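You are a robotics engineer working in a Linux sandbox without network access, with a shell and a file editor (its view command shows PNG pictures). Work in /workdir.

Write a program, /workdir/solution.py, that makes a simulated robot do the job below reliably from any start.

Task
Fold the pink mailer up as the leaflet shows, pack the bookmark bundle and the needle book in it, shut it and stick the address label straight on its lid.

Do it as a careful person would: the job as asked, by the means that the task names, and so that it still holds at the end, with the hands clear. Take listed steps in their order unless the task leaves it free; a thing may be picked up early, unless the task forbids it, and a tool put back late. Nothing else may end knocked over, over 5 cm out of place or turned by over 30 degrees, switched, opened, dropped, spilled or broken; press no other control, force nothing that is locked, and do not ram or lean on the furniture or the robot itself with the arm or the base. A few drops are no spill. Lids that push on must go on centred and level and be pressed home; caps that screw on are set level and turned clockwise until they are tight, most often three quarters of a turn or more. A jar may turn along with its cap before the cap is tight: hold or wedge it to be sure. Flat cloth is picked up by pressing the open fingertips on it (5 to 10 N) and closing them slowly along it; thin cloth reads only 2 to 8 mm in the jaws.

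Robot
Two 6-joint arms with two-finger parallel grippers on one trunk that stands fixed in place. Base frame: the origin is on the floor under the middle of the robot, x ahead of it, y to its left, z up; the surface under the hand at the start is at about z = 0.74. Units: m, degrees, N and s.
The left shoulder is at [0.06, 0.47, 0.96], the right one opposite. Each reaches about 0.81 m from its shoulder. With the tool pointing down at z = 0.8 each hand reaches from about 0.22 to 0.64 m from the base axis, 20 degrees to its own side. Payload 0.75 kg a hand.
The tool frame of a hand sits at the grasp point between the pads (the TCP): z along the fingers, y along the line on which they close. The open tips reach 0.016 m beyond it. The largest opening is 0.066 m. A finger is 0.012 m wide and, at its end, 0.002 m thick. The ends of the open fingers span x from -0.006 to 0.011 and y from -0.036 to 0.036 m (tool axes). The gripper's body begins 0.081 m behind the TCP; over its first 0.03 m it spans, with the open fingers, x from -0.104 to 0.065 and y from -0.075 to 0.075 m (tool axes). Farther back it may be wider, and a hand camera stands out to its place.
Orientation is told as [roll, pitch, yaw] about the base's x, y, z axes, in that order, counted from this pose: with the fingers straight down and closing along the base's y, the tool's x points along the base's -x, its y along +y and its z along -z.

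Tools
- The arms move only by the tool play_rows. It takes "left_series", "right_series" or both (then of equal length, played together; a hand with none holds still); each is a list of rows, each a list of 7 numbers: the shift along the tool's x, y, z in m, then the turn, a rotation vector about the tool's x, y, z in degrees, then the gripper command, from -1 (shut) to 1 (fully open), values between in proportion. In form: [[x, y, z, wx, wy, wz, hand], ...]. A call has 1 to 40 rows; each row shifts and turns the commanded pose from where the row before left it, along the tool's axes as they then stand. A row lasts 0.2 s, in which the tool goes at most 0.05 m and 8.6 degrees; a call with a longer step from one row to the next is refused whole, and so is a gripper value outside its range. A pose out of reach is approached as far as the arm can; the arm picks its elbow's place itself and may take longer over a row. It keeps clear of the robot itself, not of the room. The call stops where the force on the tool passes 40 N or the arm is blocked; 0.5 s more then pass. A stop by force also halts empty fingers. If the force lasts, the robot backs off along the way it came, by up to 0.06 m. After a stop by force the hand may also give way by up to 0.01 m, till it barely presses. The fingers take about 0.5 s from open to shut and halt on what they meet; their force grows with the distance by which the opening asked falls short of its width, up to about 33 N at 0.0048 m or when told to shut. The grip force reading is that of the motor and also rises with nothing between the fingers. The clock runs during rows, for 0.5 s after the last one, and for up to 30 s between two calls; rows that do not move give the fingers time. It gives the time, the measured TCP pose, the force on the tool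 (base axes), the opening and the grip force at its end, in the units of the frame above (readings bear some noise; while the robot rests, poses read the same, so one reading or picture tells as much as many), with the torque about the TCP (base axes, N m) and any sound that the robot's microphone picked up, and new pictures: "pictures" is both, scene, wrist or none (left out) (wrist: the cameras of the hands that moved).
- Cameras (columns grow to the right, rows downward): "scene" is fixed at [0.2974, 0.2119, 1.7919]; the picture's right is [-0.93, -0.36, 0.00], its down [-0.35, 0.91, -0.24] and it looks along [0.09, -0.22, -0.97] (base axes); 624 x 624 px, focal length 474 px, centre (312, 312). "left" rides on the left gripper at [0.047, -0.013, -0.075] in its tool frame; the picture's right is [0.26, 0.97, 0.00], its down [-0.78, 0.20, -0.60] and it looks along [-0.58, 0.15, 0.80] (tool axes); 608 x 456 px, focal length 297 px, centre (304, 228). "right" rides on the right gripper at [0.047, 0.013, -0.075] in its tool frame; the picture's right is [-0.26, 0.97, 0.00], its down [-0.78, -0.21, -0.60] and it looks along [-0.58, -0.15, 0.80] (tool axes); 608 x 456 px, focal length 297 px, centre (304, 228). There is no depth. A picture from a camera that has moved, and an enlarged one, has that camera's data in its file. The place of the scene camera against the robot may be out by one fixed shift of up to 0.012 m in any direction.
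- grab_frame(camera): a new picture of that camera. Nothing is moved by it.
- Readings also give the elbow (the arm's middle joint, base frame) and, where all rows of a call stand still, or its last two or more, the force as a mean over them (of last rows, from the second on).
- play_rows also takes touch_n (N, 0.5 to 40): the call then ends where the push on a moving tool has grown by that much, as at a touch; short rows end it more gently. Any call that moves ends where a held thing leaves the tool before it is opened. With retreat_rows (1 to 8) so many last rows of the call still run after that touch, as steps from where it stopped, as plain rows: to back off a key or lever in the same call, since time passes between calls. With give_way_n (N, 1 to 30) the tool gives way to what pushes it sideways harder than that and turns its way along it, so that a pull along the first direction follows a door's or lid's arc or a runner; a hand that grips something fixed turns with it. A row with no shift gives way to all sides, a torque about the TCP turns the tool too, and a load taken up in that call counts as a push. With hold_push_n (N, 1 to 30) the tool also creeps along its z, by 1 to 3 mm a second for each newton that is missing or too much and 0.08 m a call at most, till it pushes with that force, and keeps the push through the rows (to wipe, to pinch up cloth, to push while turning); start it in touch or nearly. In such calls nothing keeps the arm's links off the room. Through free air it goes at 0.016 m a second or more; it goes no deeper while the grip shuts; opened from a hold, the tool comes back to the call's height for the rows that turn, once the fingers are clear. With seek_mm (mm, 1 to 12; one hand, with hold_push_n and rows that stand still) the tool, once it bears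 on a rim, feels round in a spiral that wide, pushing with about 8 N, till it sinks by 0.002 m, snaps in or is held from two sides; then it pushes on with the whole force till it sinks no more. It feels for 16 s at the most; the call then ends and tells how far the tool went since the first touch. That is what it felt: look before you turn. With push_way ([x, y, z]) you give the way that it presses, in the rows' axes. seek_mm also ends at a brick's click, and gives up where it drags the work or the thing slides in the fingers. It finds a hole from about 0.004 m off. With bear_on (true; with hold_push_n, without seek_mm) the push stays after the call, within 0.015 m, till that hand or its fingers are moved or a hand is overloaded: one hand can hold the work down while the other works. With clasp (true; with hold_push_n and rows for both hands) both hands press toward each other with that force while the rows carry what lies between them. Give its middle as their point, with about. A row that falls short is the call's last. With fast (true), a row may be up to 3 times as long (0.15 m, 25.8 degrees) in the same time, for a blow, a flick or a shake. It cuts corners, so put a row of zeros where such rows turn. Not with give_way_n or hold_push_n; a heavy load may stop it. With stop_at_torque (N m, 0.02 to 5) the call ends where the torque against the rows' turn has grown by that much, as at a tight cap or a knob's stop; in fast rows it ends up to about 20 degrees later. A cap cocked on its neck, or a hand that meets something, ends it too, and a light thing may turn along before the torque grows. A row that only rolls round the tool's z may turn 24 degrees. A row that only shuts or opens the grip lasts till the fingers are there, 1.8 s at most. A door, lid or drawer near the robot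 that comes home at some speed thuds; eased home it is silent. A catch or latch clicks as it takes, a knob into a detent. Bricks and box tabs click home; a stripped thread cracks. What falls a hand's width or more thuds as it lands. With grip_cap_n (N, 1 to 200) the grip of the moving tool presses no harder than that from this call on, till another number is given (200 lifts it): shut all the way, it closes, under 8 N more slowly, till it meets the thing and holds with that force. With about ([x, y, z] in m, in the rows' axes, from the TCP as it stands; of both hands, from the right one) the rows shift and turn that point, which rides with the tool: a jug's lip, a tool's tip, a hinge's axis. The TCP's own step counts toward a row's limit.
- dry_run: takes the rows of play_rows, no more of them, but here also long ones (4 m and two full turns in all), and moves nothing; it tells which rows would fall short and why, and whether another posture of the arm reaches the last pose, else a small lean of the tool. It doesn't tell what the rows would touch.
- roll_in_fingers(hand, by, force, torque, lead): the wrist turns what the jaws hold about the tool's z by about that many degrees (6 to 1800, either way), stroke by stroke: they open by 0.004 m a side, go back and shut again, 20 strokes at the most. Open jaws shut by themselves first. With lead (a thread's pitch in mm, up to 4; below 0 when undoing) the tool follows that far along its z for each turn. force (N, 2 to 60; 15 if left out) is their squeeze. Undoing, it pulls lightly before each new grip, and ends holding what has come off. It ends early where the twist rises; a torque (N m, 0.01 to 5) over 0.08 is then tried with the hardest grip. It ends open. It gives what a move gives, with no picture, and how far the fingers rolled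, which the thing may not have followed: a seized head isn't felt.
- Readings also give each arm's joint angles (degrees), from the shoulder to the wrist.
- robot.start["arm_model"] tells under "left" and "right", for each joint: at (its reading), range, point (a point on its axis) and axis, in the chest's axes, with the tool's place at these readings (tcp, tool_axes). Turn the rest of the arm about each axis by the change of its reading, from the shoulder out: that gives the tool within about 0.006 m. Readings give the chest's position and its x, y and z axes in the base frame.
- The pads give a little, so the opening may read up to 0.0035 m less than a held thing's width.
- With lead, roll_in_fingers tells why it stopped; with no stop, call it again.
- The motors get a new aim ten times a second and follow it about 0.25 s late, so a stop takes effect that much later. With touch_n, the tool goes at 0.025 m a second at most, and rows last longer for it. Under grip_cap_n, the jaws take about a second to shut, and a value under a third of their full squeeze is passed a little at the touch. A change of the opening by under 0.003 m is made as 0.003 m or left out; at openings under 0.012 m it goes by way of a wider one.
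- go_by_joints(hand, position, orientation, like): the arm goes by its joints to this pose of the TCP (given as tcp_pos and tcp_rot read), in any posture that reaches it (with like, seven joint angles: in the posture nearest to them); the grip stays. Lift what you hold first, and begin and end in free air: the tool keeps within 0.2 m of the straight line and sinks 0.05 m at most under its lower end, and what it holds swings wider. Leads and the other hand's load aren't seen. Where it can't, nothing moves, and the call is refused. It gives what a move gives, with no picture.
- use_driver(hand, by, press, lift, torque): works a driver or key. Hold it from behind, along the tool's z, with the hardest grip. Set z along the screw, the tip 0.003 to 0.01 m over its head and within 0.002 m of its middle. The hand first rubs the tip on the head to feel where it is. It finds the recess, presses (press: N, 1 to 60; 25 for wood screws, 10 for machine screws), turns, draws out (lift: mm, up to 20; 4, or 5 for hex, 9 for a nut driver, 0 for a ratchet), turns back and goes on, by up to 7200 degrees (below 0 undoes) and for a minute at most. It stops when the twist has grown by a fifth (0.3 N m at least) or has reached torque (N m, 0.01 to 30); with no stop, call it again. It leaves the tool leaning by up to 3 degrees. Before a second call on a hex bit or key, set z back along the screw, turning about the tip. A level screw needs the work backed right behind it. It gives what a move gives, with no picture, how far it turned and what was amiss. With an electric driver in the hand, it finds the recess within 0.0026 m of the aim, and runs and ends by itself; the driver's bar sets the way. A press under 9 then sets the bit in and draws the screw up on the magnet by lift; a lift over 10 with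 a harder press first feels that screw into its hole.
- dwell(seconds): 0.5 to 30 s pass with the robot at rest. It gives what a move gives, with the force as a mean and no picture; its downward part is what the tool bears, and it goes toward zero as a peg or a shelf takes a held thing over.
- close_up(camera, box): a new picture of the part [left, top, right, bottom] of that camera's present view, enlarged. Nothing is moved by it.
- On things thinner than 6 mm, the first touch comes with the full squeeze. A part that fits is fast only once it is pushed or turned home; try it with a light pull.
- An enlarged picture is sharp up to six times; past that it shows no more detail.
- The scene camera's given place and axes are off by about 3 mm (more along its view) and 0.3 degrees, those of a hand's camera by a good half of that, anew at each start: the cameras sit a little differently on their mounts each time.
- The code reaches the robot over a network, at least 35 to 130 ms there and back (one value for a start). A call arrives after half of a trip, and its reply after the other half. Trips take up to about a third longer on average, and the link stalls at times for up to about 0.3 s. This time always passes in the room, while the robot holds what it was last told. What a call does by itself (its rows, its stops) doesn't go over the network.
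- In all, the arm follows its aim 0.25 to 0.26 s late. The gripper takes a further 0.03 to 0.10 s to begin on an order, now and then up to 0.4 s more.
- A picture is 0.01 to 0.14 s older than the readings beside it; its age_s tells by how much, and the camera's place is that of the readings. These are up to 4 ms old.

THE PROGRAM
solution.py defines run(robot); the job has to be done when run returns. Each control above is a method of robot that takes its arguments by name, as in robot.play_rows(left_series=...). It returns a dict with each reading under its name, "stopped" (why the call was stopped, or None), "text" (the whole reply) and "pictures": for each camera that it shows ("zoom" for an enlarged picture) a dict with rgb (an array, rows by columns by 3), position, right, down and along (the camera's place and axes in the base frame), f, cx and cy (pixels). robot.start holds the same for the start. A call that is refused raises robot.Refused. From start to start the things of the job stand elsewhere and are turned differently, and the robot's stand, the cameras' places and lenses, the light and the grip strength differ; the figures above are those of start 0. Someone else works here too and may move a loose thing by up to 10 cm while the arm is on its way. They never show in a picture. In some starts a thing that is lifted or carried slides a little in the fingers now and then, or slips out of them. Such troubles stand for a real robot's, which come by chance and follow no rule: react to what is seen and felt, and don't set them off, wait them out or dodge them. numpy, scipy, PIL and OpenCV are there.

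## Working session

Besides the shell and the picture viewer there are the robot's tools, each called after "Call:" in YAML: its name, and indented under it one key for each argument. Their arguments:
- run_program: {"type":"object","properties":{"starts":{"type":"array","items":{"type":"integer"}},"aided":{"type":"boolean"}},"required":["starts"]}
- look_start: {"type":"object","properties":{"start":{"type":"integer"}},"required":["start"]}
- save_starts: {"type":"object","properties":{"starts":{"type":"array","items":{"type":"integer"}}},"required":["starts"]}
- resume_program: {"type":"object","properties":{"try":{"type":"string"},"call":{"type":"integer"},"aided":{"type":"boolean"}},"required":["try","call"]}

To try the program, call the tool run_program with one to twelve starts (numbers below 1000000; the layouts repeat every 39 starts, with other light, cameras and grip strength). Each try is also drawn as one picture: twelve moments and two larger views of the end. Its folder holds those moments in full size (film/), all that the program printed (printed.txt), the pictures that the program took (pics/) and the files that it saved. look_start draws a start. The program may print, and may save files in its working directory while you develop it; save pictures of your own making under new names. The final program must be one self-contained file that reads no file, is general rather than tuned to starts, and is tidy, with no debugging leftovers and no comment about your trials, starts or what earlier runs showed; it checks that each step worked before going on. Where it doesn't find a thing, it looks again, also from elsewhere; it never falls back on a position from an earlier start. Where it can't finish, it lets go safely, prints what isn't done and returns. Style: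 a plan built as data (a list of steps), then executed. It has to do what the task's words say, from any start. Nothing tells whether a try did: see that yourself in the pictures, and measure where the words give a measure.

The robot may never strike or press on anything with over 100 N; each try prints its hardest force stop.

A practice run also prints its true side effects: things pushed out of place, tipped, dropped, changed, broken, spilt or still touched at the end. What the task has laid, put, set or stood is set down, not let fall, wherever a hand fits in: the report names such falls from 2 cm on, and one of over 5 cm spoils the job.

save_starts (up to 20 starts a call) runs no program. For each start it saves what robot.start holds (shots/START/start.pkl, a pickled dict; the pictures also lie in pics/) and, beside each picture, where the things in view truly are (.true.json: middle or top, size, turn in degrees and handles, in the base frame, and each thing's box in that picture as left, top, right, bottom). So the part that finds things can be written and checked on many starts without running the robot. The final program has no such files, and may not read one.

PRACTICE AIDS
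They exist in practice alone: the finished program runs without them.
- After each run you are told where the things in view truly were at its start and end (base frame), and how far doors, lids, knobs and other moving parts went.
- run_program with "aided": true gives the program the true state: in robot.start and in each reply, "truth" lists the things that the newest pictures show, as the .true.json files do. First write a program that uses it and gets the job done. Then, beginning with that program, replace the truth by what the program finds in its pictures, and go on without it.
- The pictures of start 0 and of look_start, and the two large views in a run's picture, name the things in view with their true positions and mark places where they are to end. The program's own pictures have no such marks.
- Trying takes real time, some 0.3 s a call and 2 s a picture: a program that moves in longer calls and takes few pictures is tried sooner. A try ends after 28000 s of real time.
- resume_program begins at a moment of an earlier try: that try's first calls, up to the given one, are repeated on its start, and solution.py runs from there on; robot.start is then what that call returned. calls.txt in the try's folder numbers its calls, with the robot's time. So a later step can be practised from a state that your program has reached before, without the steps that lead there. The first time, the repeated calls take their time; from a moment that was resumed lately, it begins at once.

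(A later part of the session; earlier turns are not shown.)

View /workdir/tmp/a.png

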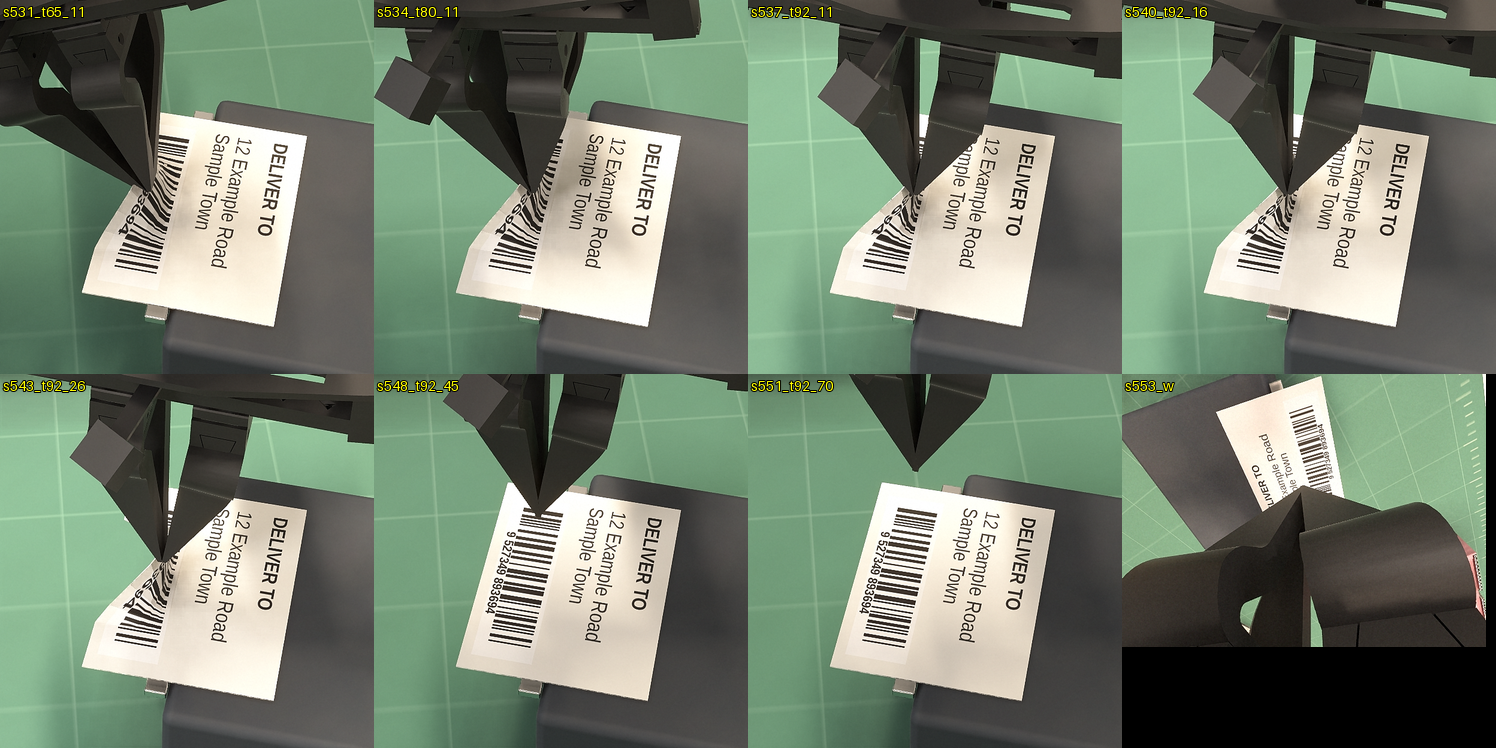

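```bash
cd /workdir; wc -l dev/*.py | tail -60; cat mk.sh
```

```text
   67 dev/d1.py
   39 dev/e1.py
   23 dev/e10.py
   18 dev/e11.py
   15 dev/e12.py
   27 dev/e13.py
    3 dev/e14.py
   13 dev/e15.py
   27 dev/e16.py
    3 dev/e17.py
    5 dev/e18.py
    7 dev/e19.py
   22 dev/e2.py
    9 dev/e20.py
    6 dev/e21.py
    9 dev/e22.py
    9 dev/e23.py
    4 dev/e24.py
   11 dev/e25.py
    3 dev/e26.py
    5 dev/e27.py
    4 dev/e28.py
    4 dev/e29.py
   12 dev/e3.py
    3 dev/e30.py
    9 dev/e31.py
   13 dev/e32.py
   12 dev/e33.py
   30 dev/e4.py
   12 dev/e5.py
   23 dev/e6.py
   22 dev/e7.py
   33 dev/e8.py
   23 dev/e9.py
   38 dev/fake.py
   56 dev/geo.py
   45 dev/k0.py
   71 dev/k1.py
  125 dev/m0.py
  121 dev/m1.py
   11 dev/mont.py
  113 dev/s1.py
   76 dev/s2.py
   76 dev/s3.py
   10 dev/s4.py
   54 dev/t1.py
   40 dev/v0.py
   57 dev/v1.py
 1418 total
cat dev/k1.py dev/m1.py dev/v1.py dev/d1.py dev/s1.py dev/t1.py dev/s2.py dev/s3.py dev/s4.py "$@" > solution.py
```

```bash
cd /workdir; cat dev/k1.py dev/m1.py
```

```text
import pickle
import re
import cv2
import numpy as np
from scipy.ndimage import map_coordinates
from scipy.optimize import least_squares
from scipy.spatial import cKDTree
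from scipy.spatial.transform import Rotation
np.set_printoptions(precision=3,suppress=True,linewidth=160,legacy='1.25')
# All lengths in mm, all angles in degrees.
DOWN=np.diag([-1.,1,-1])
HANDS=('left','right')
def sd(a): return np.sin(np.radians(a))
def cd(a): return np.cos(np.radians(a))
def atan2d(y,x): return np.degrees(np.arctan2(y,x))
def wrap(a): return (a+180)%360-180
def unit(v): v=np.array(v,float); return v/np.linalg.norm(v)
def pose(p=(0,0,0),R=None):
    T=np.eye(4); T[:3,3]=p
    if R is not None: T[:3,:3]=R
    return T
def shift(x,y,z): return pose((x,y,z))
def Rx(a): c,s=cd(a),sd(a); return np.array([[1,0,0,0],[0,c,-s,0],[0,s,c,0],[0,0,0,1.]])
def Ry(a): c,s=cd(a),sd(a); return np.array([[c,0,s,0],[0,1,0,0],[-s,0,c,0],[0,0,0,1.]])
def Rz(a): c,s=cd(a),sd(a); return np.array([[c,-s,0,0],[s,c,0,0],[0,0,1,0],[0,0,0,1.]])
def rv(v): return cv2.Rodrigues(np.radians(np.array(v,float)))[0]
def logR(R): return Rotation.from_matrix(R).as_rotvec(degrees=True)
def twist(x): return pose(x[:3],rv(x[3:6]))
def inv(T): return pose(-T[:3,:3].T@T[:3,3],T[:3,:3].T)
def at(T,p): return np.asarray(p,float)@T[:3,:3].T+T[:3,3]
def ortho(R): u,_,v=np.linalg.svd(R); return u@v
def between(A,B,t): return pose(A[:3,3]*(1-t)+B[:3,3]*t,A[:3,:3]@rv(t*logR(A[:3,:3].T@B[:3,:3])))
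def apart(A,B): return np.linalg.norm(A[:3,3]-B[:3,3]),np.linalg.norm(logR(A[:3,:3].T@B[:3,:3]))
def aim(p,z,y):
    z=unit(z); y=unit(np.array(y,float)-z*np.dot(y,z)); return pose(p,np.c_[np.cross(y,z),y,z])
def read_pose(r,h): return pose(np.array(r[h+'_tcp_pos'])*1000,Rotation.from_euler('xyz',r[h+'_tcp_rot'],degrees=True).as_matrix()@DOWN)
SHOULDER={'left':np.array([60.,470,960]),'right':np.array([60.,-470,960])}
UPPER,ELBOW,FORE,HAND=300.,59.6,300.,199.8
LIMITS=np.array([[-175,175],[-104,70],[2,178],[-175,175],[-105,126],[-175,175.]])
def read_joints(r,h):
    s=-1 if h=='left' else 1
    return np.array(r[h+'_joint angles'])[[0,1,3,4,5,6]]*[s,1,1,s,1,s]
def links(h,q):
    """frames at shoulder (2), elbow, forearm, wrist, TCP"""
    A=pose(SHOULDER[h])@Rz(q[0]); B=A@Ry(q[1]); C=B@shift(ELBOW,0,UPPER)@Ry(q[2]); D=C@shift(0,0,FORE)@Rz(q[3]); E=D@Ry(q[4])
    return A,B,C,D,E,E@Rz(q[5])@shift(0,0,HAND)
def fk(h,q): return links(h,q)[5]
def jacobian(h,q,p):
    L=links(h,q); ax=np.array([F[:3,k] for F,k in zip(L,(2,1,1,2,1,2))])
    return np.cross(ax,p-np.array([F[:3,3] for F in L])).T
def ik(h,T):
    """both wrist postures; None if too far"""
    w=T[:3,3]-HAND*T[:3,2]-SHOULDER[h]; r=np.hypot(w[0],w[1]); d=np.linalg.norm(w); u=np.hypot(UPPER,ELBOW); e=atan2d(ELBOW,UPPER)
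    if d>u+FORE-.5: return []
    bend=np.degrees(np.arccos((d*d-u*u-FORE**2)/(2*u*FORE)))
    q1,q2,q3=atan2d(w[1],w[0]),atan2d(r,w[2])-atan2d(FORE*sd(bend),u+FORE*cd(bend))-e,bend+e
    R=(Rz(q1)@Ry(q2+q3))[:3,:3].T@T[:3,:3]
    a,b,c=atan2d(R[1,2],R[0,2]),atan2d(np.hypot(R[0,2],R[1,2]),R[2,2]),atan2d(R[2,1],-R[2,0])
    return [np.array([q1,q2,q3,a,b,c]),np.array([q1,q2,q3,wrap(a+180),-b,wrap(c+180)])]
def refine(h,T,q):
    for _ in range(3):
        L=links(h,q); F=L[5]; ax=np.array([A[:3,k] for A,k in zip(L,(2,1,1,2,1,2))])
        J=np.vstack([np.radians(jacobian(h,q,F[:3,3])),ax.T*3]); e=np.r_[T[:3,3]-F[:3,3],3*logR(T[:3,:3]@F[:3,:3].T)]
        q=q+np.linalg.solve(J.T@J+.05*np.eye(6),J.T@e)
    return q
FAKE=False
def hand(p,z,y,big,off=0):
    """fingers along z, closing along y, big camera toward big; the point off along y from the middle of the tips is at p"""
    T=aim(p,z,y)@shift(0,-off,0)
    return T@Rz(180) if T[:3,0]@big>0 else T
def lean(t,az): return np.array([-sd(t)*cd(az),-sd(t)*sd(az),-cd(t)])
# ---------------------------------------------------------------- the arms
PLAY=np.array([.13,.60,.35,.12,.12,.10])
STIFF=np.radians([150,530,450,156,74,21.])*1000
TIP=shift(2.5,0,16)
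class Trouble(Exception): pass
class OutOfReach(Trouble): pass
class Swing:
    def __init__(s,T,bend=0): s.T=T; s.bend=bend
class Joints:
    def __init__(s,q): s.q=q
class Push:
    def __init__(s,*F): s.F=np.array(F,float)
class To:
    def __init__(s,T,F=None,width=None): s.T=T; s.F=F; s.width=width
class Grip:
    def __init__(s,w,rows=3): s.w=w; s.rows=rows
class Arm:
    def __init__(s,h,r):
        s.h=h; s.off=np.zeros(6); s.mount=np.eye(4); s.sgn=np.zeros(6); s.F=np.zeros(3); s.width=66 if r[h+'_opening']>.06 else -5
        s.read(r); s.resync()
    def read(s,r): s.q=refine(s.h,read_pose(r,s.h),read_joints(r,s.h)); s.opening=r[s.h+'_opening']*1000
    def resync(s): s.qc=s.q.copy(); s.qd=s.q.copy(); s.F=np.zeros(3)
    def tip(s,q=None): return fk(s.h,(s.q if q is None else q)+s.off)@TIP
    def goal(s): return s.tip(s.qd)
    def solve(s,T,near,weight=(1,1,1,1,1,1)):
        qs=[q-s.off for q in ik(s.h,T@inv(TIP))]
        qs=[q for q in qs if np.all(q>LIMITS[:,0]+1.5) and np.all(q<LIMITS[:,1]-1.5)]
        if not qs: raise OutOfReach(f'the {s.h} hand cannot reach {T[:3,3].round()}')
        return min(qs,key=lambda q:np.abs((q-near)*weight).sum())
    def swing(s,q,end):
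        """postures from q to end, a row apart; the forearm rolls only while the wrist is bent"""
        t=np.linspace(0,1,101); fine=q+np.outer(t,end-q)
        k=np.cumsum(np.minimum(np.abs(fine[:,4]),20)**2+1); roll=q[3]+(end[3]-q[3])*(k-k[0])/(k[-1]-k[0])
        fine[:,5]+=fine[:,3]-roll; fine[:,3]=roll; fine[:,5]=np.clip(fine[:,5],-173,173)
        Ts=[s.tip(x) for x in fine[::10]]; d=np.array([apart(a,b) for a,b in zip(Ts,Ts[1:])])
        cost=np.r_[0,np.cumsum(np.max([d[:,0]/35,d[:,1]/6.5,np.abs(np.diff(fine[::10],axis=0)).max(1)/9],0))]+t[::10]*1e-6
        u=np.interp(np.linspace(0,cost[-1],int(cost[-1])+2)[1:],cost,t[::10])
        return np.array([np.interp(u,t,x) for x in fine.T]).T
    def plan(s,way,speed,turn):
        q,width,F=s.qd,s.width,s.F; out=[]
        for w in way:
            A=s.tip(q)
            if isinstance(w,Grip): width=w.w; out+=[(q,width,F)]*w.rows
            elif isinstance(w,Push): out+=[(q,width,F+(w.F-F)*t) for t in (1/3,2/3,1)]; F=w.F
            elif isinstance(w,(Swing,Joints)):
                end=w.q if isinstance(w,Joints) else s.solve(w.T,np.array([0,0,0,0,w.bend*90,0]),(0,0,0,1,abs(w.bend)*100,.3))
                out+=[(x,width,F) for x in s.swing(q,end)]; q=end
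            else:
                w=w if isinstance(w,To) else To(w); F0,w0=F,width
                d,a=apart(A,w.T); n=int(np.ceil(max(d/(speed*.2),a/(turn*.2),1))); t=0
                while t<1-1e-9:
                    dt=min(1/n,1-t)
                    while True:
                        nxt=s.solve(between(A,w.T,t+dt),q)
                        if np.abs(nxt-q).max()<9: break
                        dt/=2
                        if dt<.02/n: raise OutOfReach(f'the {s.h} wrist cannot follow to {w.T[:3,3].round()}')
                    t+=dt; q=nxt
                    if w.F is not None: F=F0*(1-t)+np.array(w.F)*t
                    if w.width is not None: width=w0*(1-t)+w.width*t
                    out.append((q,width,F))
        return out
    def rows(s,steps):
        """commands that lead the soft, sticky joints to the wanted angles and push"""
        out=[]; s.expect=s.q.copy()
        for qd,width,F in steps:
            load=jacobian(s.h,qd+s.off,s.tip(qd)[:3,3]).T@F/STIFF
            d=np.where(np.abs(qd-s.qd)>.03,qd-s.qd,load) if F.any() else qd-s.expect
            moves=np.abs(d)>(.005 if F.any() else .03)
            s.sgn=np.where(moves,np.sign(d),s.sgn); s.expect=np.where(moves,qd,s.expect)
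            qc=qd+PLAY*s.sgn+load; A,B=fk(s.h,s.qc),fk(s.h,qc); D=inv(A)@B
            k=min(1,48/(apart(A,B)[0]+1e-9),8.3/(apart(A,B)[1]+1e-9))
            if k<1: qc=s.qc+(qc-s.qc)*k*.97; D=inv(A)@fk(s.h,qc)
            out.append([*map(float,D[:3,3]/1000),*map(float,logR(D[:3,:3])),float(np.clip(width/33-1,-1,1))])
            s.qc,s.qd,s.F,s.width=qc,qd,F,width
        return out
    def force(s):
        w=1/(STIFF*(PLAY+.05)); J=jacobian(s.h,s.q+s.off,s.tip()[:3,3]).T*w[:,None]
        return np.linalg.solve(J.T@J+np.eye(3)/8**2,J.T@(STIFF*(s.qc-s.q-PLAY*s.sgn*.7)*w))
class Rig:
    def __init__(s,robot):
        s.robot=robot; s.arm={h:Arm(h,robot.start) for h in HANDS}; s.last=robot.start; s.n=0; s.scene=robot.start['pictures']['scene']
    def call(s,name,**k):
        r=getattr(s.robot,name)(**k); s.n+=1
        if 'time_s' in r and 'left_tcp_pos' in r:
            s.last=r
            for a in s.arm.values(): a.read(r)
        if 'truth' in r: s.truth=r['truth']
        return r
    def play(s,steps,free=True,hold=0,**opt):
        n=max(map(len,steps.values()))+hold; steps={h:p+p[-1:]*(n-len(p)) for h,p in steps.items()}
        if FAKE: s.robot.watch(s,steps)
        k=0
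        while k<n:
            r=s.call('play_rows',**{h+'_series':s.arm[h].rows(p[k:k+40]) for h,p in steps.items()},**opt)
            if 'short' in r['text']: print(s.n,[l[:150] for l in r['text'].split('\n') if 'short' in l])
            if r['stopped']:
                print('STOP',s.n,r['stopped'][:80]); done=int(re.search(r'row (\d+)',r['stopped']+' row 1')[1])
                if 'left the tool' not in r['stopped']:
                    for a in s.arm.values(): a.resync()
                    return r
                for a in s.arm.values(): a.qc=a.q.copy()
                idle={h+'_series':a.rows([(a.qd,a.width,a.F)]*2) for h,a in s.arm.items() if h not in steps}
                if idle: s.call('play_rows',**idle)
                k=min(k+done-1,n-1)
            else: k+=40
        for h in steps:
            a=s.arm[h]
            if (free is True or h in (free or ())) and not a.F.any(): a.qc=refine(h,fk(h,a.qc)@between(np.eye(4),inv(fk(h,a.expect))@fk(h,a.q),.7),a.qc)
        return r
    def move(s,speed=60,turn=25,free=True,opt={},hold=0,**ways):
        return s.play({h:s.arm[h].plan(w,speed,turn) for h,w in ways.items()},free,hold,**opt)
    def settle(s,*hs): return s.move(**{h:[Grip(s.arm[h].width,2)] for h in hs})
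    def together(s,ends,n):
        """both hands go straight to their ends in the same n rows"""
        steps={}
        for h,e in ends.items():
            a=s.arm[h]; q=a.qd; steps[h]=[]
            for t in np.linspace(0,1,n+1)[1:]:
                q=a.solve(between(a.goal(),e.T,t),q); steps[h].append((q,a.width,a.F if e.F is None else a.F*(1-t)+np.array(e.F)*t))
        return s.play(steps,False)
```

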